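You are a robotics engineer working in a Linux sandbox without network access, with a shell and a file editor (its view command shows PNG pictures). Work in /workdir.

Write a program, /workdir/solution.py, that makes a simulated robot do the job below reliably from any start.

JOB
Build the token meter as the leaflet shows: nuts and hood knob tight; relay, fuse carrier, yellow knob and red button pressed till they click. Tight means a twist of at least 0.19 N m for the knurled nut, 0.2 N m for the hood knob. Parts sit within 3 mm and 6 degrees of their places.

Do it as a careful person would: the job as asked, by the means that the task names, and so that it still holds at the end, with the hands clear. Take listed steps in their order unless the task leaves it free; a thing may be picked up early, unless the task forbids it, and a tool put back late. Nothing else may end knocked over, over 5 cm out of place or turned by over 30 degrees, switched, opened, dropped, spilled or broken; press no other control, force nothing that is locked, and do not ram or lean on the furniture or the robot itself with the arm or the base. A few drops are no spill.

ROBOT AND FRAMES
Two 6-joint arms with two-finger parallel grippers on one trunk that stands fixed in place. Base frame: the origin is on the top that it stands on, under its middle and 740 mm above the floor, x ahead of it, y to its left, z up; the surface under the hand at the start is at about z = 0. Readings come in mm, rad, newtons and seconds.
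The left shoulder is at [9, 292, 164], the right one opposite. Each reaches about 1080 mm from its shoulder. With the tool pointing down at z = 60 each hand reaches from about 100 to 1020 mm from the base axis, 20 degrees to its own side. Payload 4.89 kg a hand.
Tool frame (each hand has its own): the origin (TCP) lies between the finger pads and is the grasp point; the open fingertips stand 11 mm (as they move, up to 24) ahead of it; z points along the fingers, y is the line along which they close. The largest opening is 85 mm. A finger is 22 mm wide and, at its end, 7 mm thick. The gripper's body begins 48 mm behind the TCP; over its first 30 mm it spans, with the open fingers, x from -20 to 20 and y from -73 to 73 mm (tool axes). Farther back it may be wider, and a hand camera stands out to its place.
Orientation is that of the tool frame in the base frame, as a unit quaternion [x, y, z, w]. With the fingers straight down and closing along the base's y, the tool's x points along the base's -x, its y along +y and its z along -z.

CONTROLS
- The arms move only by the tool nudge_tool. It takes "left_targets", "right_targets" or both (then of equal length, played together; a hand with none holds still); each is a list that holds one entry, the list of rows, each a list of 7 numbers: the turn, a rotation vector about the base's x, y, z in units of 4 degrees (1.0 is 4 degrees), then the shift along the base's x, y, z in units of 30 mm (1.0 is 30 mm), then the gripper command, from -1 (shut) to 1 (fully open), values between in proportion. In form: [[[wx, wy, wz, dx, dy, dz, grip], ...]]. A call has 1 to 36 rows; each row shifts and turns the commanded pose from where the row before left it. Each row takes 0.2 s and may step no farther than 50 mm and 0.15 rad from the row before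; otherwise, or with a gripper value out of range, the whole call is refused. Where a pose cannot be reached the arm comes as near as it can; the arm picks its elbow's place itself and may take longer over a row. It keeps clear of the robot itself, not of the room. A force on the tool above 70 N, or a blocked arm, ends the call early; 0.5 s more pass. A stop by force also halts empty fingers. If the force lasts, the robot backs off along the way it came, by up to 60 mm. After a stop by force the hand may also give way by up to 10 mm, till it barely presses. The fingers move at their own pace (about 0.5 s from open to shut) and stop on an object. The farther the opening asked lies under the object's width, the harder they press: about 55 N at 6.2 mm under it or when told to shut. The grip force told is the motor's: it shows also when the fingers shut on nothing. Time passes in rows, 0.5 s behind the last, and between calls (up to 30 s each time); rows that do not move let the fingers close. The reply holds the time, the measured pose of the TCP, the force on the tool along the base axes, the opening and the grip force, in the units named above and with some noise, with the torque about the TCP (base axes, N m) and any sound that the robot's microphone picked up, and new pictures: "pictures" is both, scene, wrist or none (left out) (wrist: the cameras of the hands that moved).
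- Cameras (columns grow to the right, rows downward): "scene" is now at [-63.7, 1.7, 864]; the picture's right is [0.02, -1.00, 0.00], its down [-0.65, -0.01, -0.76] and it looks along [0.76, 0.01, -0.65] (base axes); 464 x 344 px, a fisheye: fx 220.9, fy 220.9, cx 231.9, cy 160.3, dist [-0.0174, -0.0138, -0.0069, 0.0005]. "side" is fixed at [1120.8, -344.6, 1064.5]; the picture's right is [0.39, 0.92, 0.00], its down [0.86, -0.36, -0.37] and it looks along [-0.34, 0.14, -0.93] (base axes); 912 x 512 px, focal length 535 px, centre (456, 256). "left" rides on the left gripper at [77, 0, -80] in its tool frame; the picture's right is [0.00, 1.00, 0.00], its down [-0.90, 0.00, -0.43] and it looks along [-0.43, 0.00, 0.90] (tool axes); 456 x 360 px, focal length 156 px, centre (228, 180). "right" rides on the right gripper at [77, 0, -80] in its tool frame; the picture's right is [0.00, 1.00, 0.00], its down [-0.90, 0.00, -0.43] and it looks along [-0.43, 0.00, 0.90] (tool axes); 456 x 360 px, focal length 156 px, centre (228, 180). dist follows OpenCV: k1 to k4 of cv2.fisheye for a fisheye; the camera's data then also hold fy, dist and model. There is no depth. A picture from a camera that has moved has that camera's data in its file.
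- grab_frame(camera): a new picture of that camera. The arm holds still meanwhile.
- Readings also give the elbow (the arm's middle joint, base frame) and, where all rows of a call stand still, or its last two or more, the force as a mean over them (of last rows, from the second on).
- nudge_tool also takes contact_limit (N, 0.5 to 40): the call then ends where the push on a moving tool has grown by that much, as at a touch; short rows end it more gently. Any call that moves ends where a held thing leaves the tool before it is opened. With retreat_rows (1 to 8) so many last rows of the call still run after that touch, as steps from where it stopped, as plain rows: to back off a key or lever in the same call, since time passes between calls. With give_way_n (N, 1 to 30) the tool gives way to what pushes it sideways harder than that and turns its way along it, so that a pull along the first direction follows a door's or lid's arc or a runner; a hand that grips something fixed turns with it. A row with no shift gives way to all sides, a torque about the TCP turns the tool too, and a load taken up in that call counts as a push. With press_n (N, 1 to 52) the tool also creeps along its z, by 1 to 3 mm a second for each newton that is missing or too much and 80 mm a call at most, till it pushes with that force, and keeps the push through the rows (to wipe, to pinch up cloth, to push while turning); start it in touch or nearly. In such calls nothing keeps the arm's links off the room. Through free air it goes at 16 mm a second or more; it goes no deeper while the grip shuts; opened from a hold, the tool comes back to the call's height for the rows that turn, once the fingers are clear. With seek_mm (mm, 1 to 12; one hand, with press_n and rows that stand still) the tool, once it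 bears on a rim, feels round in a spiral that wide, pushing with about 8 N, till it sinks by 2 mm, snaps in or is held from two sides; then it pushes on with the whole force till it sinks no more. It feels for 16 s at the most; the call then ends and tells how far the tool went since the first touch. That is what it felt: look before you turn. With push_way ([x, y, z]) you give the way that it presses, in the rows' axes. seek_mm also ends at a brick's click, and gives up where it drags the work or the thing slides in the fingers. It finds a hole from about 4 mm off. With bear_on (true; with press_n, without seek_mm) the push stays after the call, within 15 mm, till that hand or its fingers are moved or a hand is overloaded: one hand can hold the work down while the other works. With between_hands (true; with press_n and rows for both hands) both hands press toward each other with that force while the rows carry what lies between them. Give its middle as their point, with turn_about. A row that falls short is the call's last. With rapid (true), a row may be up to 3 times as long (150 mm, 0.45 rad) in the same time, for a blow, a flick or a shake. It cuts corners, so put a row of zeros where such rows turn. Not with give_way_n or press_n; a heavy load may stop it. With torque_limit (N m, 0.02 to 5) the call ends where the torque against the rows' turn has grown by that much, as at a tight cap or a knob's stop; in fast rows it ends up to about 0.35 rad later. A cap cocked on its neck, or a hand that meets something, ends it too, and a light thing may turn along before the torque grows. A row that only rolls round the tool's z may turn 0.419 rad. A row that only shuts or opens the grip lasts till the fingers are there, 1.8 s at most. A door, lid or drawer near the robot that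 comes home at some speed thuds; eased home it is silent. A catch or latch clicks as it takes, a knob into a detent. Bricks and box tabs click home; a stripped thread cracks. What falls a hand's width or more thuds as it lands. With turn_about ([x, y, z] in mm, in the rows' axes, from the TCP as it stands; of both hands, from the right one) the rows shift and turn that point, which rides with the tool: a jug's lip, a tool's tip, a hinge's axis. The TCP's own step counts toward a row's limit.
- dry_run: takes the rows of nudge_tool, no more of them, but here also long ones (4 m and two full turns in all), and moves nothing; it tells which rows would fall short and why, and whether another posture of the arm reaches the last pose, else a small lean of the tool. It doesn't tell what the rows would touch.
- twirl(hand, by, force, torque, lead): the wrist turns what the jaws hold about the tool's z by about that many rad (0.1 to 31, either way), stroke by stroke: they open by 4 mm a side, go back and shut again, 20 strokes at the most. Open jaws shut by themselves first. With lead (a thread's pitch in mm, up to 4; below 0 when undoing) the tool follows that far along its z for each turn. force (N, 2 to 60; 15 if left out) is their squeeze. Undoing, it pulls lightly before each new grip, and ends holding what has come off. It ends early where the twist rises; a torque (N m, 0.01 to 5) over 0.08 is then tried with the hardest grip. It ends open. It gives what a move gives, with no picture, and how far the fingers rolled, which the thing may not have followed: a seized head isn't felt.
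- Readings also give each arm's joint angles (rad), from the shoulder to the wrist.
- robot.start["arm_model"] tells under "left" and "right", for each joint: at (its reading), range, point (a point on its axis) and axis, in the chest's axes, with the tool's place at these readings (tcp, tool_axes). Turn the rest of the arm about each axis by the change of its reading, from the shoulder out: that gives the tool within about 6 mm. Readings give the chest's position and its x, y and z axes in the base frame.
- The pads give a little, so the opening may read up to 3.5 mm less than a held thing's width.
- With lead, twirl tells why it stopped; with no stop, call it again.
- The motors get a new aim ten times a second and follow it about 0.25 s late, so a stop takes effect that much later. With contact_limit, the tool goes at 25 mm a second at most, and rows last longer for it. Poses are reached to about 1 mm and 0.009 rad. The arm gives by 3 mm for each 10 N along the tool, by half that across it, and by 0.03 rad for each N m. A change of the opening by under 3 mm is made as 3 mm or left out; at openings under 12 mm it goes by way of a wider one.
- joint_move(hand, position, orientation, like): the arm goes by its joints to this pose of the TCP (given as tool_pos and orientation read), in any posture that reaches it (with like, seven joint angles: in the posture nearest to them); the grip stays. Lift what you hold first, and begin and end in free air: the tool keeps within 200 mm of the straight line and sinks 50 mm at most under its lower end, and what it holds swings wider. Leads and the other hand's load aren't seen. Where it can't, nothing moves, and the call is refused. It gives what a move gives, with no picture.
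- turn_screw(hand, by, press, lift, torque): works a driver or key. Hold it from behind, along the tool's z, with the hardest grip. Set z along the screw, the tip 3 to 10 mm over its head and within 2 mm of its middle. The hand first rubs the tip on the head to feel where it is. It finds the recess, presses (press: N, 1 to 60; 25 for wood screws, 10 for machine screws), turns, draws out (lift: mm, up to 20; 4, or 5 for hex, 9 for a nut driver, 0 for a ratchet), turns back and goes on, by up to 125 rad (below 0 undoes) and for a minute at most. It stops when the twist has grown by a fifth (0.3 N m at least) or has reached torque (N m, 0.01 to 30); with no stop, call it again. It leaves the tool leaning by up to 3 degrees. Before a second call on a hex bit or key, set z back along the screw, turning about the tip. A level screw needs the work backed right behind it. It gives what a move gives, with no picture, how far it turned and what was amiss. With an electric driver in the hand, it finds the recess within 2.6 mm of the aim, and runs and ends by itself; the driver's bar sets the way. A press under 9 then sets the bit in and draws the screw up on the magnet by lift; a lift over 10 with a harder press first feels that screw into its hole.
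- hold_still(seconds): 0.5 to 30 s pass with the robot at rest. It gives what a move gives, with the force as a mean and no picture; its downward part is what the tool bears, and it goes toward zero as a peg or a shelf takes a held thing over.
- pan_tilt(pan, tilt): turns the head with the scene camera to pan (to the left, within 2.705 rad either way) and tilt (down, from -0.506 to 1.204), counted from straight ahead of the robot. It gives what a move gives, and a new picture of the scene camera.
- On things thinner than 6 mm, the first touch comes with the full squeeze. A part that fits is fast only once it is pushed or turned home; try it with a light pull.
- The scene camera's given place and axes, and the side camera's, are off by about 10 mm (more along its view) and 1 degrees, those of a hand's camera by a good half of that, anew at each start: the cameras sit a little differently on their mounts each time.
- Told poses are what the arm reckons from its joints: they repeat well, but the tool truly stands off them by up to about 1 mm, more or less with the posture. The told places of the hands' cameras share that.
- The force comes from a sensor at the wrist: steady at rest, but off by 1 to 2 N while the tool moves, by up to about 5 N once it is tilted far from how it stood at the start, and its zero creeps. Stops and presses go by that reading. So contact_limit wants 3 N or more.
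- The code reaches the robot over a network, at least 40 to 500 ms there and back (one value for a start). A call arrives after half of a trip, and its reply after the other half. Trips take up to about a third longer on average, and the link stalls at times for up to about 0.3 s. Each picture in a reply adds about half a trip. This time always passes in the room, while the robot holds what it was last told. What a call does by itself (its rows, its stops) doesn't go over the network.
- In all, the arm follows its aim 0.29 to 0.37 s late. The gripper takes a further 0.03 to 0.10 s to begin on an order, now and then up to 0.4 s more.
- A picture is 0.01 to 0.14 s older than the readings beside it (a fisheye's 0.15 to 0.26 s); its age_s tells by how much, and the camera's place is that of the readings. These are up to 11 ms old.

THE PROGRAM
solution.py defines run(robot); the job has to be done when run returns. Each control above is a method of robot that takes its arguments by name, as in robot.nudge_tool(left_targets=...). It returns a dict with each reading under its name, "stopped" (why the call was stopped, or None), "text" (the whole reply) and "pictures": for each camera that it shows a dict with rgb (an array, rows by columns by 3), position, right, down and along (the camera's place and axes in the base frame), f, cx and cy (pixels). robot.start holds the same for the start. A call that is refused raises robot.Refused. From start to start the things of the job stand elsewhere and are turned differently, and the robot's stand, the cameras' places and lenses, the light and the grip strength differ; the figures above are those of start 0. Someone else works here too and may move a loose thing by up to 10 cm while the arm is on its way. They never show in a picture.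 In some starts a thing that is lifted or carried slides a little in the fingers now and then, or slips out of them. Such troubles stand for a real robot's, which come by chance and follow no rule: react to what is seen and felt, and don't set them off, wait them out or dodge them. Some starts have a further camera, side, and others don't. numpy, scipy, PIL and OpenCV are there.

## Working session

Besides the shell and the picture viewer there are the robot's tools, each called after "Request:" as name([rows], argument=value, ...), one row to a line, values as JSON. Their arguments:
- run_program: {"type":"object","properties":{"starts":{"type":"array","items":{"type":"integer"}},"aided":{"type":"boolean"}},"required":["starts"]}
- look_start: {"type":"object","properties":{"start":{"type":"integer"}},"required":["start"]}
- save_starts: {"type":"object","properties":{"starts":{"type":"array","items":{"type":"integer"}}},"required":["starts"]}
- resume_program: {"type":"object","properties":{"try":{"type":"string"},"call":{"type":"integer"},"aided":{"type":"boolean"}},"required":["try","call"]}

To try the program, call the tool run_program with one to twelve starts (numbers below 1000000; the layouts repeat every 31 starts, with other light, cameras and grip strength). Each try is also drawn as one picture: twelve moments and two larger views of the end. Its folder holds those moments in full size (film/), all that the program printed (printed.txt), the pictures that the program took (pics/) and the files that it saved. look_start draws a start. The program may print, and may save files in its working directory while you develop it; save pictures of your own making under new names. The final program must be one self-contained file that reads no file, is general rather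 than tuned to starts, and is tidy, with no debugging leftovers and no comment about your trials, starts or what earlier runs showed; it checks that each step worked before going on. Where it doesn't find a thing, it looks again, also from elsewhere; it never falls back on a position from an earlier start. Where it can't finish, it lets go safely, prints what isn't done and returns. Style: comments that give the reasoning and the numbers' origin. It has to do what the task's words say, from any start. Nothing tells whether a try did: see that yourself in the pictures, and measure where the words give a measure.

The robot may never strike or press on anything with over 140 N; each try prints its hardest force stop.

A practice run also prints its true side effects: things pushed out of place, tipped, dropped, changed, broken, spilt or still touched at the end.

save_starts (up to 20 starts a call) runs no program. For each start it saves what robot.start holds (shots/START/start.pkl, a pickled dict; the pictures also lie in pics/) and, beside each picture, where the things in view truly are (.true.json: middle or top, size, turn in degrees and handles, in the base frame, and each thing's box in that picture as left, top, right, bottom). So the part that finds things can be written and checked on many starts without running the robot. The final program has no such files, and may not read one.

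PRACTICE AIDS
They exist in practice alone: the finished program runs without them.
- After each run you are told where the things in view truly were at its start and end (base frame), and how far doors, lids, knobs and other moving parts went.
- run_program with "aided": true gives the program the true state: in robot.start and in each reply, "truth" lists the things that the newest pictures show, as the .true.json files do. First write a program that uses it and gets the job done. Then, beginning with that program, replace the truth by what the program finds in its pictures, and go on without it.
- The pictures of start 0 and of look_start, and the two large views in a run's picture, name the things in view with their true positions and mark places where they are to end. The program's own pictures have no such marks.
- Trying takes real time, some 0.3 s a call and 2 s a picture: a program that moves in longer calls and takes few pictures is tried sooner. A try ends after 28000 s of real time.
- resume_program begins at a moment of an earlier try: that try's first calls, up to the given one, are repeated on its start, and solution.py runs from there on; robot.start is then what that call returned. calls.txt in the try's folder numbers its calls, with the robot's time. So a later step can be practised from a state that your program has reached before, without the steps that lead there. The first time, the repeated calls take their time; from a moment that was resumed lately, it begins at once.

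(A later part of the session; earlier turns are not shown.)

```bash
cd /workdir && cat src/m5_grasps.py src/m6_hand.py
```

```text
# ---------------------------------------------------------------- choosing grasps

SIDES = ('right', 'left')
LEANS = sorted(range(-55, 56, 5), key=abs)
PLAY = 10.0   # how much wider than a part the fingers open to pass it


@dataclass(eq=False)
class Grasp:
    """A hand's tool pose in the frame of the part that it holds."""
    side: str
    tool: np.ndarray
    width: float
    lean: float

    @property
    def gap(self):
        return min(self.width + PLAY, 85.0)

    def load(self, kind):
        return [(inv(self.tool), kind.bulk)]


def tool_for(grip, yaw, lean):
    """The tool pose for a grip, leaning about the closing line so that the pads stay flat."""
    a = math.radians(abs(lean))
    # The pad's end has cut corners; this is how far they hang below a point 8 mm up the pad.
    hang = max(8 * math.cos(a) + 8 * math.sin(a), 5 * math.cos(a) + 11 * math.sin(a))
    return (flat(grip.x, grip.y, yaw + (90 if grip.axis == 'x' else 0), grip.tips + hang)
            @ turn('y', lean) @ DOWN @ shift(z=8 - fingertip(grip.width)))


def upright(T):
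    return T[2, 2] > 0.7


def extent(kind, T):
    """The lowest and highest corner of the box round a part in the pose T."""
    x, y, z = kind.size
    corners = apply(T, list(itertools.product((-x / 2, x / 2), (-y / 2, y / 2), (0, z))))
    return corners.min(0), corners.max(0)


def resting(kind, T):
    """The part turned as in T, with its middle over the origin and its underside at z = 0."""
    low, high = extent(kind, T)
    return shift(*(-(low + high)[:2] / 2), -low[2]) @ T


def rests(kind):
    """The ways in which a part can rest: upright, upside down, or with its top toward x."""
    lying = [turn('y', 90) @ turn('z', spin) for spin in (0, 90, 180, 270)]
    return [resting(kind, T.round()) for T in (np.eye(4), turn('x', 180), *lying)]


def stance(kind, T):
    """Splits a pose into the rest that is nearest to it and the frame in which it rests so."""
    rest = max(rests(kind), key=lambda rest: rest[2, :3] @ T[2, :3])
    return T @ inv(rest), rest


def turned_over(kind, T):
    return T @ shift(z=kind.size[2]) @ turn('x', 180)


def grasps_on(kind, rest, leans, sides=SIDES, grips=None):
    """Grasps from above on a part that rests so, the most upright first."""
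    yaws = (0, 180)
    if upright(rest):
        grips = grips or kind.grips
    else:
        x, y, z = 2 * extent(kind, rest)[1] * (1, 1, 0.5)
        grips = grips or [Grip(axis, width, max(2, z - 16)) for axis, width in (('y', y), ('x', x))]
    if kind.turns == ROUND and abs(rest[2, 2]) > 0.7:
        yaws = ROUND
    return [Grasp(side, inv(rest) @ tool_for(grip, yaw, lean), grip.width, lean)
            for lean in leans for side in sides for grip in grips for yaw in yaws
            if grip.width < 81]


def grasp_clearance(kind, grasp, poses, room):
    """For each pose of the part, the least room while the hand comes down to this grasp."""
    hand = Solids([(np.eye(4), finger_boxes(grasp.gap) + HAND_BOXES)])
    passes = Solids([(np.eye(4), kind.bulk)]).distance_to_solids(hand, grasp.tool[None])[0] > 0.5
    tools = np.reshape(poses, (-1, 4, 4)) @ grasp.tool
    least = np.where(passes & (hand.lowest(tools) > 1), np.inf, -1)
    for height in (0, 20, 40):
        left = least > 0
        if left.any():
            # To grasp, the fingertips may come right down to the mat.
            there = clearance(grasp.side, shift(z=height) @ tools[left], grasp.gap, room, mat=-20)
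            least[left] = np.minimum(least[left], there)
    return least


def workable(kind, grasp, poses, room, need=CLEAR):
    return grasp_clearance(kind, grasp, poses, room) > need


def fitting_choices(kind, place, room):
    """Grasps that can put a part in its place, each with the pose in which the part then ends."""
    # Only the hood has play enough to go on from a leaning hand, or from the far arm.
    grasps = (grasps_on(kind, np.eye(4), (0, -10, 10, -20, 20, -30, 30)) if kind is HOOD
              else grasps_on(kind, np.eye(4), (0,), ['right'], kind.grips[:1]))
    for grasp in grasps:
        if kind.turns == ROUND:
            ends = [place @ tool_for(kind.grips[0], 0, 0) @ inv(grasp.tool)]
        else:
            ends = [place @ turn('z', yaw) for yaw in kind.turns]
        for end in ends:
            tools = [shift(z=z) @ end @ grasp.tool for z in (0, 90)]
            if (clearance(grasp.side, tools, grasp.width, room) > 2 * CLEAR).all():
                yield grasp, end
                break


def righting_choices(kind, rest, sides):
    """Grasps that lean by about 45 degrees, each with the rest a quarter turn nearer upright."""
    for yaw in (0,) if rest[0, 2] > 0.7 else (0, 90, 180, 270):
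        before = turn('z', yaw) @ rest
        x, y, z = 2 * extent(kind, before)[1] * (1, 1, 0.5)
        after = stance(kind, turn('y', -90) @ before)[1]
        # A little toward the end that comes up, so that the fingers end clear of the mat.
        grip = Grip('y', y, max(2, z / 2 - 10), x / 8)
        for lean, side, sign in itertools.product((45, 52, 38), sides, (1, -1)):
            if y < 81:
                tool = tool_for(grip, 90 - 90 * sign, sign * lean)
                yield Grasp(side, inv(before) @ tool, y, lean), after


def free_spots(kind, rest, room, near):
    """Poses in which the part would rest on open mat, the nearest first."""
    places = sorted(itertools.product(range(580, 960, 30), range(-640, 260, 30)),
                    key=lambda at: math.dist(at, near))
    spots = np.array([flat(x, y, yaw) for x, y in places for yaw in range(0, 360, 30)]) @ rest
    return spots[room.distance_to_solids(Solids([(np.eye(4), kind.bulk)]), spots) > 22]


class Transfers:
    """Plans how a part gets to its place.

    A part that lies on its side, or where no fitting grasp reaches it, is first set down on a
    spot from which the rest can be done.
    """

    def __init__(self, thing, fits, room):
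        self.kind, self.start, self.fits, self.room = thing.kind, thing.pose, fits, room
        self.tumbled = thing.tumbled
        self.near = (thing.pose[:2, 3] + 2 * fits[0][1][:2, 3]) / 3
        self.spots, self.destinations = {}, {}

    def moves(self, rest, leans, sides):
        """Grasps on the part as it rests, each with the rest in which it can set the part down."""
        plain = [(grasp, rest) for grasp in grasps_on(self.kind, rest, leans, sides)]
        return plain if upright(rest) else [*righting_choices(self.kind, rest, sides), *plain]

    def onward(self, rest, stops):
        """Grasps from which the part reaches its place with that many more stops on the mat."""
        if stops:
            return (grasp for grasp, after in self.moves(rest, (0, -20, 20), ['right'])
                    if self.destination(grasp, after, stops - 1) is not None)
        return (grasp for grasp, _ in self.fits if upright(rest))

    def destination(self, grasp, rest, stops):
        """The nearest spot that this grasp can serve and an onward grasp can take from."""
        key = (grasp.side, grasp.tool.tobytes(), rest.tobytes(), stops)
        if key not in self.destinations:
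            self.destinations[key] = next(self.handovers(grasp, rest, stops), None)
        return self.destinations[key]

    def handovers(self, grasp, rest, stops):
        if next(self.onward(rest, stops), None) is None:
            return
        if rest.tobytes() not in self.spots:
            self.spots[rest.tobytes()] = free_spots(self.kind, rest, self.room, self.near)
        spots = self.spots[rest.tobytes()]
        for chunk in np.array_split(spots, len(spots) // 200 + 1):
            # With room to spare, since the part will not end exactly on the spot.
            chunk = chunk[workable(self.kind, grasp, chunk, self.room, 2 * CLEAR)]
            for second in self.onward(rest, stops) if len(chunk) else ():
                yield from chunk[workable(self.kind, second, chunk, self.room, 3 * CLEAR)]

    def options(self):
        """Next transfers, the best first: a grasp, where it leads, and if that is the place."""
        rest = stance(self.kind, self.start)[1]
        for grasp, end in self.fits if upright(rest) and not self.tumbled else ():
            if workable(self.kind, grasp, self.start, self.room)[0]:
                yield grasp, end, True
        moves = self.moves(rest, LEANS, SIDES)
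        room_left = [grasp_clearance(self.kind, grasp, self.start, self.room)[0]
                     for grasp, _ in moves]
        for needs in ((3 * CLEAR, CLEAR), (0.5,)):
            for stops, need in itertools.product(range(3), needs):
                for (grasp, after), left in zip(moves, room_left):
                    spot = self.destination(grasp, after, stops) if left > need else None
                    if spot is not None:
                        yield grasp, spot, False


# ---------------------------------------------------------------- one hand

class Hand:
    """Moves one arm and keeps its last readings."""

    def __init__(self, robot, side):
        self.robot, self.side = robot, side
        self.opening = 85.0
        self.mount = np.eye(4)   # how the camera truly sits, seen from where it is told to be
        self.load = []           # the pose in the tool frame and the boxes of what it holds
        self.clicked = False
        self.read(robot.start)
        self.aim = self.tool

    def read(self, reply):
        self.reply = reply
        axes = Rotation.from_quat(reply[f'{self.side}_orientation']).as_matrix()
        self.tool = pose(reply[f'{self.side}_tool_pos'], axes)
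        self.gap = reply[f'{self.side}_finger_gap']
        self.force = np.array(reply[f'{self.side}_ft_force'])
        self.twist = reply[f'{self.side}_moment'][2]
        # A push fit snaps as it goes home and pops as it comes out again.
        for sound in re.findall(r'\b(snap|pop)\b', reply['text']):
            self.clicked = sound == 'snap'

    def row(self, a, b):
        spin = Rotation.from_matrix(b[:3, :3] @ a[:3, :3].T).as_rotvec(degrees=True)
        return [*(spin / 4).tolist(), *((b - a)[:3, 3] / 30).tolist(), self.opening / 42.5 - 1]

    def send(self, tools, pictures=None, **limit):
        """Runs through the poses, one row each. Returns whether the limit ended it early."""
        for first in range(0, len(tools), 36):
            batch = tools[first:first + 36]
            options = {f'{self.side}_targets': [list(map(self.row, [self.aim, *batch], batch))]}
            if pictures and first + 36 >= len(tools):
                options['pictures'] = pictures
            self.read(self.robot.nudge_tool(**options, **limit))
            stopped = self.reply['stopped'] or ''
            self.follow(batch[-1], stopped)
            if 'asked' in stopped:
                return True
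            if 'left the tool' in stopped:
                raise Slipped(f'the part slipped out of the {self.side} hand')
            if stopped:
                raise Trouble(stopped)
        return False

    def follow(self, goal, stopped):
        """Keeps track of the pose that the motors aim at, since rows count from there."""
        if "row's line" in stopped:
            a, b, at = (to_chart(self.side, T) for T in (self.aim, goal, self.tool))
            self.aim = from_chart(np.array([a + unit(b - a) * (unit(b - a) @ (at - a))]))[0]
        elif stopped or np.linalg.norm(self.force) < 3 and apart(goal, self.tool)[0] > 8:
            note('resync', apart(goal, self.tool))  #D
            self.aim = self.tool
        else:
            self.aim = goal

    def move(self, goal, stride=20, **options):
        a, b = to_chart(self.side, self.aim), to_chart(self.side, goal)
        return self.send(from_chart(steps_between(a, b, stride, 6)), **options)

    def rise(self, height, stride=10, **options):
        return self.move(shift(z=height) @ self.aim, stride, **options)

    def lower(self, height, limit=5):
        """Goes straight down till the TCP is at that height. Returns whether it felt a touch."""
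        return self.rise(height - self.tool[2, 3], 2, contact_limit=limit)

    def swing(self, goal, opening, stride, **limit):
        """Sets the fingers, then rolls the wrist to the goal by so many degrees a row."""
        angle, self.opening = change(self.aim, goal)[5], opening
        angles = np.linspace(-angle, 0, math.ceil(abs(angle) / stride) + 1)
        return self.send([self.aim, *(goal @ turn('z', a) for a in angles)], **limit)

    def grip(self, opening, **options):
        self.opening = min(max(opening, 0.0), 85.0)
        self.send([self.aim] * 2, **options)

    def settle(self, goal, stride=8):
        """Goes to the goal and makes up for the miss. The joints step by about 1 mm at the tool."""
        self.move(goal, stride)
        for _ in range(3):
            if np.hypot(*(goal - self.tool)[:2, 3]) < 0.55 and apart(self.tool, goal)[1] < 0.6:
                break
            self.move(nudged(self.aim, 0.8 * change(self.tool, goal)))

    def press(self, most, deepest):
        """Pushes down till a click, that force or that height of the TCP.

        The arm gives about 1 mm for each 2 N, so a stroke of 3 mm adds 6 N at most. Returns the
        greatest force that was borne before the last stroke.
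        """
        borne = 0.0
        for _ in range(20):
            if self.clicked or self.force[2] > most or self.tool[2, 3] < deepest:
                break
            borne = max(borne, self.force[2])
            self.rise(-3, 1)
        return borne

    def ease_off(self):
        for _ in range(4):
            if self.force[2] > 4:
                self.rise(self.force[2] / 2 - 1, 3)

    def travel(self, goal, room, **options):
        """Goes to the goal by a way that is clear of the room."""
        corners = route(self.side, self.aim, goal, max(self.gap, self.opening), room, self.load)
        if corners is None:
            raise Trouble(f'the {self.side} hand has no free way to {goal[:3, 3].round()}')
        tools = []
        for a, b in zip(corners, corners[1:]):
            # The arm follows 0.3 s late and would cut a corner at which the rows do not wait.
            leg = list(from_chart(steps_between(a, b, 25 if self.load else 35, 6)))
            tools += leg + leg[-1:]
        self.send(tools + tools[-1:], **options)

    def look(self, tools, room):
        """Takes a picture from the first of these poses that has room."""
        for tool in tools:
            if clearance(self.side, tool, self.opening, room, self.load)[0] > 2 * CLEAR:
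                self.travel(tool, room, pictures='wrist')
                return View(self)
        raise Trouble(f'the {self.side} hand has no room for a look')
```

```bash
cd /workdir && cat src/m6a_colour.py src/m7_bench.py
```

```text
# ---------------------------------------------------------------- finding things by colour

# Each paint from shade to glare, as a camera shows it where it shows the mat like MAT.
MAT = (97, 148, 190)
PAINTS = {
    'grey': ((35, 42, 45), (110, 128, 133), (250, 255, 255)),
    'white': ((110, 122, 126), (255, 255, 255)),
    'beige': ((55, 60, 52), (183, 190, 172), (255, 255, 242)),
    'black': ((0, 2, 6), (6, 18, 34), (50, 60, 70)),
    'green': ((3, 20, 8), (15, 75, 35), (50, 135, 85), (120, 165, 150)),
    'blue': ((0, 12, 60), (10, 48, 135), (50, 122, 215), (160, 208, 253)),
    'red': ((70, 10, 15), (190, 40, 45), (253, 180, 190)),
    'orange': ((110, 55, 20), (225, 145, 55), (250, 205, 150)),
    'brass': ((35, 35, 12), (107, 88, 25), (225, 195, 100), (250, 245, 215)),
    'yellow': ((70, 65, 15), (225, 215, 70), (255, 255, 190)),
}


def tones(rgb, mat):
    """Two colour ratios and the lightness against the mat. Adding 40 calms the dark pixels."""
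    logs = np.log(np.asarray(rgb, np.float32) + 40)
    light = logs.mean(-1) - np.log(np.float32(mat) + 40).mean()
    return np.array([logs[..., 0] - logs[..., 1], logs[..., 1] - logs[..., 2], light / 3])


def likeness(seen, wanted, width):
    """From 0 to 1, how near each seen tone comes to any of the wanted ones."""
    miss = functools.reduce(np.minimum, (sum((a - b) ** 2 for a, b in zip(seen, tone))
                                         for tone in wanted))
    return 1 / (1 + (miss / width ** 2) ** 2)


def covered(pixels, size):
    """A mask of the convex hull round these pixels."""
    hull = cv2.convexHull(np.ascontiguousarray(pixels, np.int32))
    return cv2.fillConvexPoly(np.zeros(size, np.uint8), hull, 1) > 0


class Colours:
    """For each pixel of a picture, how much speaks for a paint and against the mat."""

    def __init__(self, rgb, fingers):
        # Glare and shade change the mat's colour, but smoothly, while things have sharp outlines.
        logs = np.log(cv2.GaussianBlur(rgb, (0, 0), 1.2) + 40)
        slope = np.hypot(cv2.Sobel(logs, -1, 1, 0), cv2.Sobel(logs, -1, 0, 1)).max(-1) / 8
        blue = (logs[..., 2:] - logs[..., :2] > (0.12, 0.04)).all(-1) & (rgb[..., 2] > 50)
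        smooth = np.uint8(blue & (slope < 0.02) & ~fingers)
        patches = cv2.connectedComponents(smooth, connectivity=4)[1]
        areas = np.r_[0, np.bincount(patches.ravel())[1:]]
        self.bare = (areas > max(0.1 * areas.max(), 300))[patches]
        self.table, mat = np.ones(self.bare.shape, bool), np.float32(MAT)
        if self.bare.any():
            self.table = covered(np.argwhere(self.bare)[:, ::-1], self.bare.shape)
            mat = np.median(rgb[self.bare], 0)
        self.table &= ~fingers
        local = mat
        weights = np.float32(self.bare)
        for size in ((81, 81), (25, 25)):
            local = ((cv2.blur(rgb * weights[..., None], size) + 0.03 * local)
                     / (cv2.blur(weights, size)[..., None] + 0.03))
        self.tones = tones(cv2.GaussianBlur(rgb, (3, 3), 0.6), mat)
        shades = (tones(local * shade, mat) for shade in (0.5, 0.65, 0.8, 1, 1.1))
        self.mat = likeness(self.tones, shades, 0.08)
        self.known = {}

    def evidence(self, paint):
        if paint not in self.known:
            marks = PAINTS[paint]
            scale = np.vstack([np.linspace(a, b, 6) for a, b in zip(marks, marks[1:])])
            like = likeness(self.tones, tones(scale, MAT).T, 0.14)
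            found = like - self.mat - 0.3 * (1 - like) * (1 - self.mat)
            self.known[paint] = np.where(self.bare, np.minimum(found, -0.5), found)
        return self.known[paint]


def silhouette(view, T, boxes):
    """The pixels that these boxes cover, and two more all round."""
    mask = np.zeros(view.rgb.shape[:2], bool)
    for b in boxes:
        ends = np.array(box_lines(b))
        points = apply(T, np.linspace(ends[:, 0], ends[:, 1], 12).reshape(-1, 3))
        points = points[apply(inv(view.camera), points)[:, 2] > 5]
        if len(points):
            mask |= covered(view.project(points), mask.shape)
    return cv2.dilate(np.uint8(mask), np.ones((5, 5), np.uint8)) > 0


class Search:
    """Looks for one kind of thing in some views, where the other things leave them open."""

    def __init__(self, kind, views, others):
        self.kind, self.views, self.images = kind, views, []
        for view in views:
            shown = view.colours.table.copy()
            for T, boxes in (solid for thing in others for solid in thing.solids()):
                shown &= ~silhouette(view, T, boxes)
            layers = [shown * view.colours.evidence(paint) for paint in kind.paints]
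            self.images.append(np.float32(np.dstack([*layers, shown])))

    def read(self, k, points):
        """The evidence for both paints, and whether the place is shown at all."""
        view = self.views[k]
        pixels = view.project(points)
        inside = (np.abs(pixels - view.centre) < view.centre).all(-1, keepdims=True)
        return sample(self.images[k], pixels) * inside

    def leads(self, area, height):
        """Places at that height where the paints gather in all views, the strongest first."""
        ticks = (np.arange(*ends, 4.0) for ends in area)
        grid = np.stack(np.meshgrid(*ticks, [height]), -1)[:, :, 0]
        read = np.array([self.read(k, grid) for k in range(len(self.views))])
        found = read[..., :2].max(-1).sum(0) / (read[..., 2].sum(0) + 0.5)
        width = np.ptp(self.kind.shape.edges(np.zeros(3), 5)[0], axis=0)[:2].mean()
        found = cv2.GaussianBlur(np.maximum(found, 0), (0, 0), width / 16)
        while found.max() > 0.02:
            place = grid.reshape(-1, 3)[found.argmax()]
            yield place
            found[np.linalg.norm(grid - place, axis=-1) < width / 2 + 18] = 0

    def contrast(self, T, offsets=np.zeros((1, 3))):
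        """For each offset from the pose T, how much more paint lies in the outline than round it.

        It is near 1 for a perfect match, and near 0 on bare mat or inside a larger patch.
        """
        shape, size = self.kind.shape, np.array(self.kind.size)
        middle, rim = size * (0, 0, 0.5), 2.5 + 0.04 * size.max()
        radius = np.linalg.norm(size) / 2 + rim
        grid = np.mgrid[-radius:radius:0.6 * rim, -radius:radius:0.6 * rim].reshape(2, -1).T
        sums = np.zeros((2, 2, len(offsets)))
        for k, view in enumerate(self.views):
            eye = apply(inv(T), view.camera[:3, 3])
            across = np.linalg.svd([middle - eye])[2][1:]
            rays = middle - eye + grid @ across
            inner, outer = shape.depths(eye, rays), shape.depths(eye, rays, rim)
            hit = np.isfinite(inner.min(1))
            near = np.isfinite(outer.min(1)) & ~hit
            for j, (depths, chosen) in enumerate(((inner, hit), (outer, near))):
                depths = depths[chosen]
                points = apply(T, eye + rays[chosen] * depths.min(1, keepdims=True))
                read = self.read(k, points + offsets[:, None])
                paint = np.where(depths.argmin(1) > 0, read[..., 1], read[..., 0])
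                sums[j] += np.array([paint.sum(1), read[..., 2].sum(1)]) / max(len(points), 1)
        # What is hardly shown must not score high.
        inside, around = sums[:, 0] / (sums[:, 1] + 0.25)
        return (inside - around) / 2

    def improve(self, level, rest, span, yaws, climb=0):
        """The best contrast among shifts and turns of the level frame, and that frame."""
        ticks = np.linspace(-span, span, 7)
        offsets = np.array(list(itertools.product(ticks, ticks, {-climb, 0, climb})))
        scores = np.array([self.contrast(level @ turn('z', yaw) @ rest, offsets) for yaw in yaws])
        i, j = np.unravel_index(scores.argmax(), scores.shape)
        return scores[i, j], shift(*offsets[j]) @ level @ turn('z', yaws[i]), rest

    def candidates(self, area, ways, allowed):
        """The poses in which the part matches best, resting in one of these ways and heights."""
        kind, rough = self.kind, []
        span = 0.25 * max(kind.size) + 4
        for rest, height in ways:
            yaws = np.arange(0, 360 / (len(kind.turns) if abs(rest[2, 2]) > 0.7 else 1), 15)
            leads = self.leads(area, height + 0.6 * extent(kind, rest)[1][2])
            places = (flat(*lead[:2], 0, height) for lead in itertools.islice(leads, 12))
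            for place in itertools.islice(filter(allowed, places), 6 if len(ways) < 3 else 2):
                rough.append(self.improve(place, rest, span, yaws))
        for _, level, rest in sorted(rough, key=lambda found: -found[0])[:2 + min(len(ways), 6)]:
            for scale in (2, 4, 8):
                _, level, _ = self.improve(level, rest, span / scale, np.arange(-24, 25, 12) / scale,
                                           8 / scale if len(ways) > 2 and level[2, 3] else 0)
            yield level @ rest


# ---------------------------------------------------------------- what stands where

AREA = ((440, 1040), (-760, 400))   # where the hands can work, in x and y
SURE = 0.9                          # a match this good is the part; see Bench.match


def as_seen(view, step, T):
    """The pose that looks to the view as T would look to its camera moved by that step."""
    return view.camera @ inv(nudged(view.camera, step)) @ T


def calibrate_on_fingers(hand, views):
    """Finds how the camera sits on the hand from where it sees the pads."""
    def fit(mount, spread, reaches):
        hand.mount = mount
        step, share = align(lambda x: [(view, pad_edges(view.gap), as_seen(view, x, view.tool), ())
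                                       for view in views], spread, reaches)
        return share, nudged(mount, step)

    starts = itertools.product(range(-12, 13, 4), range(-12, 13, 4), range(-18, 19, 9))
    rough = max((fit(shift(*start), (8, 8, 12, 0.1, 0.1, 0.1), (6, 4, 2)) for start in starts),
                key=lambda found: found[0])
    share, hand.mount = fit(rough[1], (8, 8, 12, 0.6, 0.6, 0.6), (2, 1.5, 1.5))
    note('mount', hand.side, six(hand.mount), share)  #D


def around(point, reach=170):
    return [(at - reach, at + reach) for at in point[:2]]


class Bench:
    """The leaflet, the plate and the parts, as they were last seen."""

    def __init__(self):
        self.leaflet = self.plate = None
        self.things = []

    def fitted(self):
        return [thing for thing in self.things if thing.fitted]

    def loose(self):
        return [thing for thing in self.things if not thing.fitted]

    def base_of(self, step):
        return next(thing for thing in self.fitted() if thing.kind is step.base)

    def room(self, *without, spare=0):
        """All that the arms keep clear of. Till the leaflet is found it may be anywhere."""
        leaflet = (self.leaflet.solids(spare) if self.leaflet
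                   else [(np.eye(4), [box(700, 0, 740, 1600, 0, 275)])])
        return Solids([(np.eye(4), FURNITURE), *leaflet,
                       *(solid for t in self.things if t not in without for solid in t.solids())])

    def screens(self, view, thing, T):
        """What may hide the thing, if it stood in the pose T."""
        near = [t for t in self.things if t is not thing
                and apart(t.pose, T)[0] < 60 + max(t.kind.size) + max(thing.kind.size)]
        return [(view.tool, view.fingers), *((t.pose, t.kind.shape) for t in near)]

    def refine(self, thing, T, views, reaches):
        """Fits the thing's edges, starting from T. Returns its pose and the share of them found."""
        frame, rest = stance(thing.kind, T)
        spread = (5, 5, 4, 12, 12, 5) if thing.tumbled else (5, 5, 0.1, 0.01, 0.01, 5)
        if not thing.tumbled:
            frame = flat(*frame[:2, 3], yaw_of(frame))
        screens = [self.screens(view, thing, T) for view in views]
        step, share = align(lambda x: [(view, thing.kind.shape, nudged(frame, x) @ rest, hiding)
                                       for view, hiding in zip(views, screens)], spread, reaches)
        return nudged(frame, step) @ rest, share

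    def search(self, thing, views):
        """A search by colour in which the other things that could mislead it are blanked out."""
        paints = set(thing.kind.paints)
        others = [t for t in self.things if t is not thing and not (t.fitted and thing.fitted)
                  and not (t.fitted and thing.tumbled and not paints & set(t.kind.paints))]
        leaflet = [self.leaflet] if self.leaflet and thing is not self.leaflet else []
        return Search(thing.kind, views, others + leaflet)

    def match(self, thing, T, search):
        """How well colours and edges agree with a pose near T, and that pose.

        The contrast counts twice and the share of edges once. Shadows and other things seldom
        pass 0.8, while the part itself gives about 1.5.
        """
        # The colours place a large thing less exactly than a small one.
        wide = (20, 14, 9) if thing.kind is LEAFLET else ()
        T, share = self.refine(thing, T, search.views, (*wide, 5, 3, 2, 1.5))
        return 2 * search.contrast(T)[0] + share, T

    def find(self, thing, views, area, ways):
        """The best match in the area. ways lists how the thing may rest, and at what height."""
        search, found = self.search(thing, views), [(0.0, thing.pose)]

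        def supported(T):
            """Whether a loose part could be there: raised on the meter, or else on the mat."""
            if not thing.tumbled:
                return True
            outside = (np.abs(change(self.plate.pose, T)[:2]) - np.divide(PLATE.size[:2], 2)).max()
            return outside < 15 if T[2, 3] else outside > -15

        for T in search.candidates(area, ways, supported):
            frame, rest = stance(thing.kind, T)
            # The colours alone hardly tell a quarter or half turn; the edges do.
            yaws = (0, 90) if thing.kind in BLOCKS else (0,) if 180 in thing.kind.turns else (0, 180)
            for yaw in yaws:
                found.append(self.match(thing, frame @ turn('z', yaw) @ rest, search))
        note('find', thing.kind.name, sorted(round(f[0], 2) for f in found)[::-1][:4], six(max(found, key=lambda match: match[0])[1]))  #D
        return max(found, key=lambda match: match[0])

    def take_stock(self, kinds, views):
        """Finds these parts anew, the large ones first. Returns the kinds that are doubtful."""
        self.things, doubtful = self.fitted(), []
        for kind in sorted(kinds, key=lambda kind: -np.prod(kind.size)):
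            thing = Thing(kind, np.eye(4))
            ways = [(rests(kind)[k], 0) for k in ((2, 0) if kind in BLOCKS else (0,))]
            score, thing.pose = self.find(thing, views, AREA, ways)
            if score > 0.7 * SURE:
                self.things.append(thing)
            if score < SURE:
                doubtful.append(kind)
        return doubtful

    def recognise(self, thing, views):
        """Finds a loose part that stands as it did, where it was or nearby."""
        score, T = self.match(thing, thing.pose, self.search(thing, views))
        note('recognise', thing.kind.name, score, change(thing.pose, T))  #D
        if score < 1.3 * SURE:
            other = self.find(thing, views, around(T[:3, 3]), [(stance(thing.kind, T)[1], 0)])
            if other[0] > score + 0.2:
                score, T = other
        if score > SURE:
            thing.pose = T
        return score > SURE

    def recover(self, thing, views, area):
        """Finds a part that may lie any way up, on the mat or on the meter."""
        kind, thing.tumbled = thing.kind, True
        hood_on = any(t.kind is HOOD for t in self.fitted())
        # It cannot stay on a side that is much narrower than the part then is high.
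        ways = [(rest, height) for k, rest in enumerate(rests(kind))
                for height in ((0, 69) if hood_on else (0, 8, 20, 34))
                for size in [extent(kind, rest)[1]] if k == 0 or size[2] < 4.2 * size[:2].min()]
        score, T = self.find(thing, views, area, ways)
        # Where the two ends look alike, the part is taken to point as it did.
        if kind in (*BLOCKS, *KNOBS, MAGNET, RAIL) and T[:3, 2] @ thing.pose[:3, 2] < 0:
            T = turned_over(kind, T)
        frame, rest = stance(kind, T)
        note('recover', kind.name, score, six(frame), rest[2, :3])  #D
        if score > 0.8 * SURE:
            thing.pose = T
            thing.tumbled = frame[2, 3] > 4 or frame[2, 2] < math.cos(math.radians(8))
        return score > 0.8 * SURE

    def refresh(self, view, *known):
        """Looks for the other loose parts that are gone from where this view should show them."""
        for thing in self.loose():
            corners = np.array(list(itertools.product(*zip(*extent(thing.kind, thing.pose)))))
            if (thing not in known and not thing.tumbled and apart(view.camera, thing.pose)[0] < 380
                    and view.shows(corners, [(view.tool, view.fingers)]).all()
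                    and Search(thing.kind, [view], []).contrast(thing.pose)[0] < 0.05):
                self.recognise(thing, [view])

    def close_meter(self):
        """What is under the hood can be forgotten."""
        self.things = [t for t in self.things if t.kind in (PLATE, HOOD) or not t.fitted]

    def move_meter(self, motion):
        for thing in self.fitted():
            thing.pose = motion @ thing.pose

    def measure_meter(self, views, reaches=(4, 2.5, 1.5, 1.5), camera=1e-3):
        """Fits the plate with all that is on it as one body. Returns whether it is there.

        The arm's reckoning is off by up to 1 mm, differently in each posture, so the meter is
        measured anew from where the hand is to work. With views from several sides the camera's
        place on the hand is corrected as well.
        """
        guides = [(view, t, self.screens(view, t, t.pose)) for view in views
                  for t in self.fitted() if t.kind in (PLATE, HOOD)]
        plate = self.plate.pose

        def motion(x):
            return plate @ flat(*x[6:9], x[9] - plate[2, 3]) @ inv(plate)

        x, share = align(lambda x: [(view, t.kind.shape, as_seen(view, x[:6], motion(x) @ t.pose),
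                                     hiding) for view, t, hiding in guides],
                         np.r_[camera * np.array((2, 2, 2, 0.4, 0.4, 0.4)), 2, 2, 1, 0.15], reaches)
        note('meter', x if camera > 0.1 else x[6:], share)  #D
        if share > 0.38:
            self.move_meter(motion(x))
            views[0].hand.mount = nudged(views[0].hand.mount, x[:6])
        return share > 0.38

    def measure_part(self, thing, view):
        """Fits one part of the meter by itself. Returns whether it is in its place."""
        T, screens = thing.pose, self.screens(view, thing, thing.pose)
        x, share = align(lambda x: [(view, thing.kind.shape, T @ flat(*x), screens)],
                         (2, 2, 2), (4, 3, 2, 1.5, 1.5))
        note('part', thing.kind.name, x, share)  #D
        there = share > 0.25 and math.hypot(*x[:2]) < 3.5
        if there:
            thing.pose = T @ flat(*x)
        return there

    def find_meter(self, views):
        """Searches for the meter round where it was, by its hood if that is on."""
        guide = [t for t in self.fitted() if t.kind in (PLATE, HOOD)][-1]
        ways = [(np.eye(4), guide.pose[2, 3])]
        probe = Thing(guide.kind, guide.pose, True)
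        fitted, self.things = self.fitted(), self.loose()
        score, T = self.find(probe, views, around(guide.pose[:3, 3], 250), ways)
        self.things = fitted + self.things
        if score > 0.7 * SURE:
            self.move_meter(flat(*T[:2, 3], yaw_of(T), guide.pose[2, 3]) @ inv(guide.pose))
```

```bash
cd /workdir && cat src/m8_job.py
```

```text
# ---------------------------------------------------------------- the job

PARKED = {'left': shift(500, 450, 380) @ DOWN, 'right': shift(560, -600, 340) @ DOWN}
CAMERA = shift(77, 0, -80)
# Points over which each hand takes a picture, so that every part shows in two or more.
STATIONS = {'right': ((680, -240), (860, -230), (860, -540), (650, -560)),
            'left': ((650, 170), (860, 240))}
OFFSETS = np.mgrid[-3:3.1:0.25, -3:3.1:0.25].reshape(2, -1).T   # where a seat may truly be
SQUEEZE = 12.0   # an opening this far under a part's width gives the full grip
TIGHT = 0.28     # N m; the job asks for 0.19 and 0.2, and the sensor is good to about 0.03
# The rolls between which the fingers work a nut. Beyond them they would strike the cover's handle.
STROKE = (-66, 34)


def overlooks(point, height, headings=(0, 40, -40, 180)):
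    """Tool poses from which the camera sees the point from about that high, the steepest first."""
    for lean, heading in itertools.product((0, 10, 20, 30, 40), headings):
        back = height * math.tan(math.radians(7 + lean))
        yield (flat(*point[:2], heading) @ shift(-back, 0, height) @ turn('y', -lean) @ DOWN
               @ inv(CAMERA))


def close_looks(tool):
    """Tool poses from which the camera sees what lies between the fingers of that pose."""
    return (tool @ shift(-aside, 0, -back) for back in (50, 75, 100, 140)
            for aside in (65, 40, 20, 0))


def is_seated(thing, step, place):
    """Whether a loose part stands in its seat already, as when it was let go there."""
    offsets = (change(place @ turn('z', yaw), thing.pose) for yaw in thing.kind.turns)
    return any(math.hypot(*off[:2]) < 2.5 and off[2] < step.engaged
               and np.linalg.norm(off[3:]) < (5 if thing.kind.size[0] > 30 else 14)
               for off in offsets)


def take_as_upside_down(hand, thing):
    """Corrects the belief about a part whose two ends look alike, held or not."""
    thing.pose = turned_over(thing.kind, thing.pose)
    hand.load = [(turned_over(thing.kind, held), boxes) for held, boxes in hand.load]


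class Job:
    def __init__(self, robot):
        self.hands = {side: Hand(robot, side) for side in SIDES}
        self.bench = Bench()
        self.to_do = list(STEPS)
        self.surveys = 0

    def use(self, side):
        """That hand, once the other one is out of its way."""
        for other in self.hands.values():
            if other.side != side and apart(other.aim, PARKED[other.side])[0] > 5:
                other.travel(PARKED[other.side], self.bench.room())
        return self.hands[side]

    # ------------------------------------------------------------ looking

    def overlook(self, point, height, headings=(0, 40, -40, 180), sides=SIDES):
        """A picture of the point from above, by the hand on its side if that has room."""
        for side in sorted(sides, key=lambda side: (side == 'left') != (point[1] > 60)):
            tools = np.array(list(overlooks(point, height, headings)))
            tools = tools[clearance(side, tools, 85, self.bench.room()) > 4 * CLEAR]
            if len(tools):
                hand = self.use(side)
                hand.opening = 85.0
                return [hand.look(tools, self.bench.room())]
        return []

    def surround(self, point, sides=SIDES):
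        """Pictures of the point from its left and its right."""
        return [view for way in (1, -1) for view in self.overlook(
            point[:2] - (0, 40 * way), 200, way * np.array((90, 60, 30, 0)), sides)]

    def prepare(self):
        """Calibrates the cameras and finds the leaflet, the plate and the parts."""
        bench, views = self.bench, []
        for hand in self.hands.values():
            pair = [View(hand)]
            hand.opening = 40.0
            hand.rise(max(400 - hand.tool[2, 3], 0), 30, pictures='wrist')
            pair.append(View(hand))
            calibrate_on_fingers(hand, pair)
            views += pair
        self.find_leaflet(views)
        self.survey()
        self.locate_meter()

    def find_leaflet(self, views):
        leaflet = Thing(LEAFLET, np.eye(4))
        # The plate and the hood side by side look a little like it, so the first match must be good.
        for height, enough in ((440, 1.8), (500, 1.7), (560, 1.4)):
            for point in ((560, -240), (700, -420), (700, -60)):
                views = views + self.overlook(point, height, sides=['right'])
            score, leaflet.pose = self.bench.find(leaflet, views, ((330, 800), AREA[1]),
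                                                  [(np.eye(4), 0)])
            if score > enough * SURE:
                self.bench.leaflet = leaflet
                return
        raise Trouble('the leaflet, which the arms must keep clear of, was not found')

    def survey(self):
        """Finds all loose parts anew. If one is doubtful, it adds pictures from other places."""
        bench, views = self.bench, []
        for _ in range(2):
            height, dx, dy = ((325, 0, 0), (250, 40, 130), (250, -40, -130))[self.surveys % 3]
            self.surveys += 1
            for side, points in STATIONS.items():
                for x, y in points:
                    views += self.overlook((x + dx, y + dy), height, sides=[side])
            for view in views: keep('survey', view)  #D
            kinds = [step.kind for step in self.to_do] + ([] if bench.plate else [PLATE])
            doubtful = bench.take_stock(kinds, views)
            if not doubtful:
                break
        if not bench.plate:
            bench.plate = next((thing for thing in bench.things if thing.kind is PLATE), None)
            if not bench.plate:
                raise Trouble('the back plate was not found')
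            bench.plate.fitted = True
        return views, doubtful

    def locate_meter(self):
        """Measures the meter from all sides, and searches for it if it has been moved."""
        bench = self.bench
        for _ in range(3):
            at = bench.plate.pose[:3, 3]
            views = (self.overlook(at, 260, sides=['right']) + self.surround(at, ['right'])
                     + self.overlook(at, 220, (150, -150), ['right']))
            for view in views: keep('plate', view, kind=PLATE.name, pose=bench.plate.pose)  #D
            if (bench.measure_meter(views, (6, 4, 3, 2, 1.5))
                    and bench.measure_meter(views, camera=1)):
                return
            bench.find_meter(views)
        raise Trouble('the back plate is not to be found')

    def locate(self, kind):
        """Looks for a loose part: where it was, then round about, then all over the mat."""
        bench = self.bench
        for _ in range(3):
            thing = next((thing for thing in bench.loose() if thing.kind is kind), None)
            if thing:
                at = thing.middle()
                views = self.overlook(at, 260)
                for view in views: keep('high', view, kind=kind.name, pose=thing.pose)  #D
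                found = bool(views) and not thing.tumbled and bench.recognise(thing, views)
                if not found:
                    views += self.surround(at)
                    for view in views[1:]: keep('around', view, kind=kind.name, pose=thing.pose)  #D
                    found = (not thing.tumbled and bench.recognise(thing, views)
                             or bench.recover(thing, views, around(at)))
                if found:
                    bench.refresh(views[0], thing)
                    if math.dist(at, thing.middle()) < 40:
                        return thing, views
                    continue
            views, doubtful = self.survey()
            if kind in doubtful:
                # It does not stand on the mat as it should, so it may have fallen any way up.
                bench.things = [t for t in bench.things if t.kind is not kind or t.fitted]
                thing = Thing(kind, np.eye(4))
                if bench.recover(thing, views, AREA):
                    bench.things.append(thing)
        raise Trouble(f'the {kind.name} was not found')

    # ------------------------------------------------------------ handling

    def take(self, thing, grasp, views):
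        """Closes the fingers on the part. Returns a picture of it as it is gripped."""
        hand, bench, kind = self.use(grasp.side), self.bench, thing.kind
        # From close by one side will do, unless the part's height and slant are unknown too.
        views = views if thing.tumbled else []
        hand.opening = 85.0
        looks = [*close_looks(thing.pose @ grasp.tool), *overlooks(thing.middle(), 180)]
        views = views + [hand.look(looks, bench.room())]
        keep('close', views[-1], kind=kind.name, pose=thing.pose)  #D
        T, share = bench.refine(thing, thing.pose, views, (9, 6, 4, 3, 2, 1.5))
        note('close', change(thing.pose, T), share)  #D
        if share < 0.25:
            raise Trouble(f'the {kind.name} is not where it was seen')
        hand.opening = min(grasp.gap + 20, 85)
        hand.travel(shift(z=40) @ T @ grasp.tool, bench.room(), pictures='wrist')
        keep('above', View(hand), kind=kind.name, pose=T)  #D
        thing.pose, share = bench.refine(thing, T, [*views, View(hand)], (3, 2, 1.5, 1.5))
        note('above', change(T, thing.pose), share)  #D
        goal = thing.pose @ grasp.tool
        hand.opening = grasp.gap
        hand.settle(shift(z=40) @ goal)
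        if hand.lower(goal[2, 3]) and hand.tool[2, 3] > goal[2, 3] + 1.5:
            raise Trouble(f'the fingers met something over the {kind.name}')
        hand.grip(grasp.width - SQUEEZE, pictures='wrist')
        if not -4.5 < hand.gap - grasp.width < (7 if thing.tumbled else 2.5):
            closed = hand.gap
            hand.grip(grasp.gap)
            raise Trouble(f'the fingers closed to {closed} mm on the {kind.name}')
        # The pads square and centre the part across their faces.
        held = inv(grasp.tool)
        held[[0, 2], 3] = (inv(hand.tool) @ thing.pose)[[0, 2], 3]
        hand.load, hand.clicked = [(held, kind.bulk)], False
        keep('gripped', View(hand), kind=kind.name, pose=hand.tool @ held)  #D
        return View(hand)

    def lift(self, hand, thing):
        """The heaviest part weighs under 4 N. More means that it is caught on something."""
        if hand.rise(40, 5, contact_limit=8):
            thing.pose, thing.tumbled = hand.tool @ hand.load[0][0], True
            self.release(hand)
            raise Trouble(f'the {thing.kind.name} is stuck')

    def set_down(self, hand, thing, spot):
        """Carries the part to that pose on the mat and lets go once it stands."""
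        goal = spot @ inv(hand.load[0][0])
        hand.travel(shift(z=15) @ goal, self.bench.room(thing))
        hand.lower(goal[2, 3] - 8, 4)
        note('set down', hand.tool[2, 3] - goal[2, 3])  #D
        if hand.tool[2, 3] > goal[2, 3] + 9:
            hand.rise(30)
            raise Trouble(f'something lies where the {thing.kind.name} was to be set down')
        self.release(hand)
        thing.pose, thing.tumbled = spot, False

    def release(self, hand, play=7):
        """Opens by that much and takes the fingers straight up, out of the way."""
        hand.load = []
        hand.grip(hand.gap + play)
        hand.rise(max(40, 95 - hand.tool[2, 3]), 5)

    def seat(self, hand, thing, step, goal):
        """Lowers the part into its seat. Where it bears on the rim, it tries again a little aside.

        The measured place is good to about 1 mm, and the tightest seats have 0.5 mm of play. Each
        miss rules out the places round it, and the likeliest place left is tried next.
        """
        chance = np.exp(-(OFFSETS ** 2).sum(1) / 3)
        near = np.linalg.norm(OFFSETS[:, None] - OFFSETS, axis=-1) < 0.7
        for k in range(26):
            offset = OFFSETS[(near @ chance).argmax()]
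            hand.settle(shift(*offset, step.entry + 3) @ goal, 5)
            hand.lower(goal[2, 3] - 4)
            note('lowered', k, (hand.tool - goal)[:3, 3])  #D
            if hand.tool[2, 3] < goal[2, 3] + step.engaged:
                return
            for tried, left in (((hand.tool - goal)[:2, 3], 0.1), (offset, 0.6)):
                chance[np.linalg.norm(OFFSETS - tried, axis=1) < 0.7] *= left
            hand.rise(goal[2, 3] + step.entry + 3 - hand.tool[2, 3], 3)
        if step.kind in KNOBS:
            take_as_upside_down(hand, thing)
        raise Trouble(f'the {step.kind.name} does not go into its seat')

    def click_in(self, hand, thing, goal):
        """Presses the part till it clicks, and lets go."""
        kind, home = thing.kind, goal[2, 3]
        # The right way up, a block is a tight fit. Upside down it drops in, and never clicks.
        loose = hand.press(45, home + 1.5) < 13 and kind in BLOCKS
        hand.press(18 if loose else 45, home - 3)
        hand.ease_off()
        note('pressed', (hand.tool - goal)[:3, 3], loose, hand.clicked)  #D
        if hand.clicked or not loose:
            self.release(hand)
        if not hand.clicked and not loose:
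            # It slid in the pads. The shut fingertips can push harder.
            top = pose(apply(thing.pose, (0, 0, kind.size[2] + fingertip(0))), goal[:3, :3])
            hand.grip(0)
            hand.settle(shift(z=18) @ top)
            hand.lower(top[2, 3] - 3)
            hand.press(55, top[2, 3] - 3)
            hand.ease_off()
            note('tip pressed', (hand.tool - top)[:3, 3], hand.clicked)  #D
            hand.rise(30)
        if not hand.clicked:
            if kind in BLOCKS:
                take_as_upside_down(hand, thing)
            raise Trouble(f'the {kind.name} does not click')

    def screw_down(self, hand, thing, goal):
        """Turns the part down its thread of 1 mm pitch, stroke by stroke, till it is tight."""
        kind = thing.kind
        width, left = kind.grips[0].width, hand.tool[2, 3] - goal[2, 3]
        hand.load = []
        hand.grip(width + 4)
        # From here on the fingers turn about the thread's axis, wherever they held the part.
        on_axis = (thing.pose @ tool_for(kind.grips[0], 0, 0))[:3, 3]
        hand.settle(shift(z=left) @ pose(on_axis, goal[:3, :3]))
        centre = shift(z=-left) @ hand.aim
        for stroke in range(34):
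            # The fingers stay high enough for their links to pass over the return rod.
            first, last = (shift(z=max(left, 2.5)) @ centre @ turn('z', a) for a in STROKE)
            hand.swing(first, width + 4, 20)
            idle = hand.twist
            # A light push starts the thread. Slow strokes near its end keep the stop gentle.
            snug = hand.swing(shift(z=-2 * (stroke < 4)) @ last, width - SQUEEZE,
                              14 if left > 0.7 else 6, torque_limit=0.12)
            left -= apart(first, hand.tool)[1] / 360
            note('stroke', apart(first, hand.tool)[1], snug, left, hand.twist - idle)  #D
            if hand.gap < width - 4.5:
                raise Trouble(f'the {kind.name} is no longer between the fingers')
            # The rest goes in small steps, and the twist is read at rest after each.
            while snug and apart(hand.aim, last)[1] > 4:
                hand.move(hand.aim @ turn('z', 3))
                note('twist', apart(first, hand.tool)[1], hand.twist - idle)  #D
                snug = hand.twist - idle > 0.05
                if hand.twist - idle > TIGHT:
                    self.release(hand, 4)
                    if left > 2.5:
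                        raise Trouble(f'the {kind.name} jams before the end of its thread')
                    return
        self.release(hand, 4)
        raise Trouble(f'the {kind.name} does not get tight')

    def insert(self, thing, step, end, gripped):
        """Brings the held part over its place and into its seat. Returns its pose when home."""
        hand, bench, kind = gripped.hand, self.bench, thing.kind
        base, held = bench.base_of(step), hand.load[0][0]
        place = inv(base.pose) @ end
        view = hand.look((shift(z=step.entry + z) @ end @ inv(held) for z in range(12, 120, 8)),
                         bench.room(thing))
        keep('held', view, kind=kind.name, pose=view.tool @ held)  #D
        thing.pose = view.tool @ held
        if has_slid(gripped, view, kind.shape, held):
            raise Trouble(f'the {kind.name} has slid in the fingers')
        # The hood hides the whole plate, but its pegs guide it from 3 mm off.
        if kind is not HOOD and not bench.measure_meter([view]):
            raise Trouble('the meter is not where it was')
        if base is not bench.plate:
            bench.measure_part(base, view)
        self.seat(hand, thing, step, base.pose @ place @ inv(held))
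        return base.pose @ place

    def finish(self, hand, thing, step, end):
        """Makes the seated part fast, lets go, and looks whether it sits in its place."""
        bench, goal = self.bench, end @ inv(hand.load[0][0])
        # Should anything go wrong from here on, the part has to be looked for on the meter.
        thing.pose, thing.tumbled = end, True
        if step.finish == 'screw':
            self.screw_down(hand, thing, goal)
        elif step.finish == 'click':
            self.click_in(hand, thing, goal)
        else:
            self.release(hand)
        # A click or a tight thread is proof enough.
        thing.fitted = step.finish != 'set'
        hand.opening = 85.0
        view = hand.look([*close_looks(goal), *overlooks(thing.middle(), 180)], bench.room())
        keep('fitted', view, kind=thing.kind.name, pose=thing.pose, plate=bench.plate.pose)  #D
        if not bench.measure_part(thing, view) and not thing.fitted:
            raise Trouble(f'the {thing.kind.name} does not sit in its place')
        thing.fitted = True

    # ------------------------------------------------------------ step by step

    def plan(self, thing, fits, skip):
        """The next transfer. Only if there is none may the elbow pass the leaflet more closely."""
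        for spare in (0, -5):
            transfers = Transfers(thing, fits, self.bench.room(thing, spare=spare))
            options = list(itertools.islice(transfers.options(), skip + 1))
            if options:
                return options[-1]
        raise Trouble(f'no hand can bring the {thing.kind.name} to its place')

    def transfer(self, thing, step, grasp, end, home, views):
        """Takes the part home, or to a spot on the mat. If it will not go home, it is put back."""
        hand = self.hands[grasp.side]
        gripped = self.take(thing, grasp, views)
        self.lift(hand, thing)
        if not home:
            return self.set_down(hand, thing, end)
        try:
            self.finish(hand, thing, step, self.insert(thing, step, end, gripped))
        except Trouble as trouble:
            if hand.load and not isinstance(trouble, Slipped):
                note('putting back', trouble)  #D
                self.lift(hand, thing)
                self.set_down(hand, thing, gripped.tool @ hand.load[0][0])
            raise

    def advance(self, step, skip, only_fetch):
        """Moves the part once: to a better spot on the mat, or home. Returns whether it is done."""
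        bench = self.bench
        thing, views = self.locate(step.kind)
        place = bench.base_of(step).pose @ step.place
        fits = list(fitting_choices(step.kind, place, bench.room(*bench.things)))
        if not fits:
            raise Trouble(f'no hand reaches the place of the {step.kind.name}')
        try:
            if is_seated(thing, step, place):
                note('SEATED', change(place, thing.pose))  #D
                grasp, end = fits[0]
                thing.pose, thing.fitted = shift(z=(thing.pose - end)[2, 3]) @ end, step.finish == 'set'
                if not thing.fitted:
                    self.finish(self.take(thing, grasp, views).hand, thing, step, end)
                return True
            grasp, end, home = self.plan(thing, fits, skip)
            note('plan', thing.kind.name, grasp.side, grasp.lean, grasp.width, home, six(thing.pose), six(end))  #D
            if not (home and only_fetch):
                self.transfer(thing, step, grasp, end, home, views)
            return home
        except Trouble:
            for hand in self.hands.values():
                if hand.load:
                    thing.pose, thing.tumbled = hand.tool @ hand.load[0][0], True
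            if thing.fitted:
                return True
            raise

    def do(self, step, only_fetch=False):
        """Repeats till the part is home. After two failures in a row it tries another grasp."""
        in_a_row = 0
        for _ in range(24):
            try:
                if in_a_row:
                    self.locate_meter()
                if self.advance(step, in_a_row // 2, only_fetch):
                    return
                in_a_row = 0
            except Trouble as trouble:
                print(f'{step.kind.name}: {trouble}')
                note('TROUBLE', trouble)  #D
                self.let_go()
                in_a_row += 1
                if in_a_row == 8:
                    break
        raise Trouble(f'the {step.kind.name} could not be fitted')

    def let_go(self):
        """Puts down whatever a hand still holds, right where it is, and lifts low hands."""
        for hand in self.hands.values():
            with contextlib.suppress(Trouble):
                if hand.load and hand.gap > hand.opening + 2:
                    hand.lower(20, 4)
                    self.release(hand)
            hand.load = []
            with contextlib.suppress(Trouble):
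                if hand.tool[2, 3] < 120:
                    hand.rise(50, 5, contact_limit=15)

    def build(self):
        if 'STATE' in globals(): restore(self); self.prepare = lambda: None  #D
        self.prepare()
        while self.to_do:
            note('STEP', len(STEPS) - len(self.to_do), self.to_do[0].kind.name); dump(self)  #D
            if self.to_do[0].kind is HOOD:
                # The hood would bar the way to parts that lie far behind the meter.
                for step in self.to_do[1:]:
                    self.do(step, only_fetch=True)
            self.do(self.to_do[0])
            if self.to_do.pop(0).kind is HOOD:
                self.bench.close_meter()

    def withdraw(self):
        self.let_go()
        for side in SIDES:
            with contextlib.suppress(Trouble):
                self.use(side)


def run(robot):
    robot = Spy(robot)  #D
    job = Job(robot)
    try:
        job.build()
        print('The token meter is built.')
    except (Trouble, robot.Refused) as trouble:
        note(traceback.format_exc())  #D
        print(f'Stopped: {trouble}. Not fitted:', ', '.join(step.kind.name for step in job.to_do))
    job.withdraw()
```

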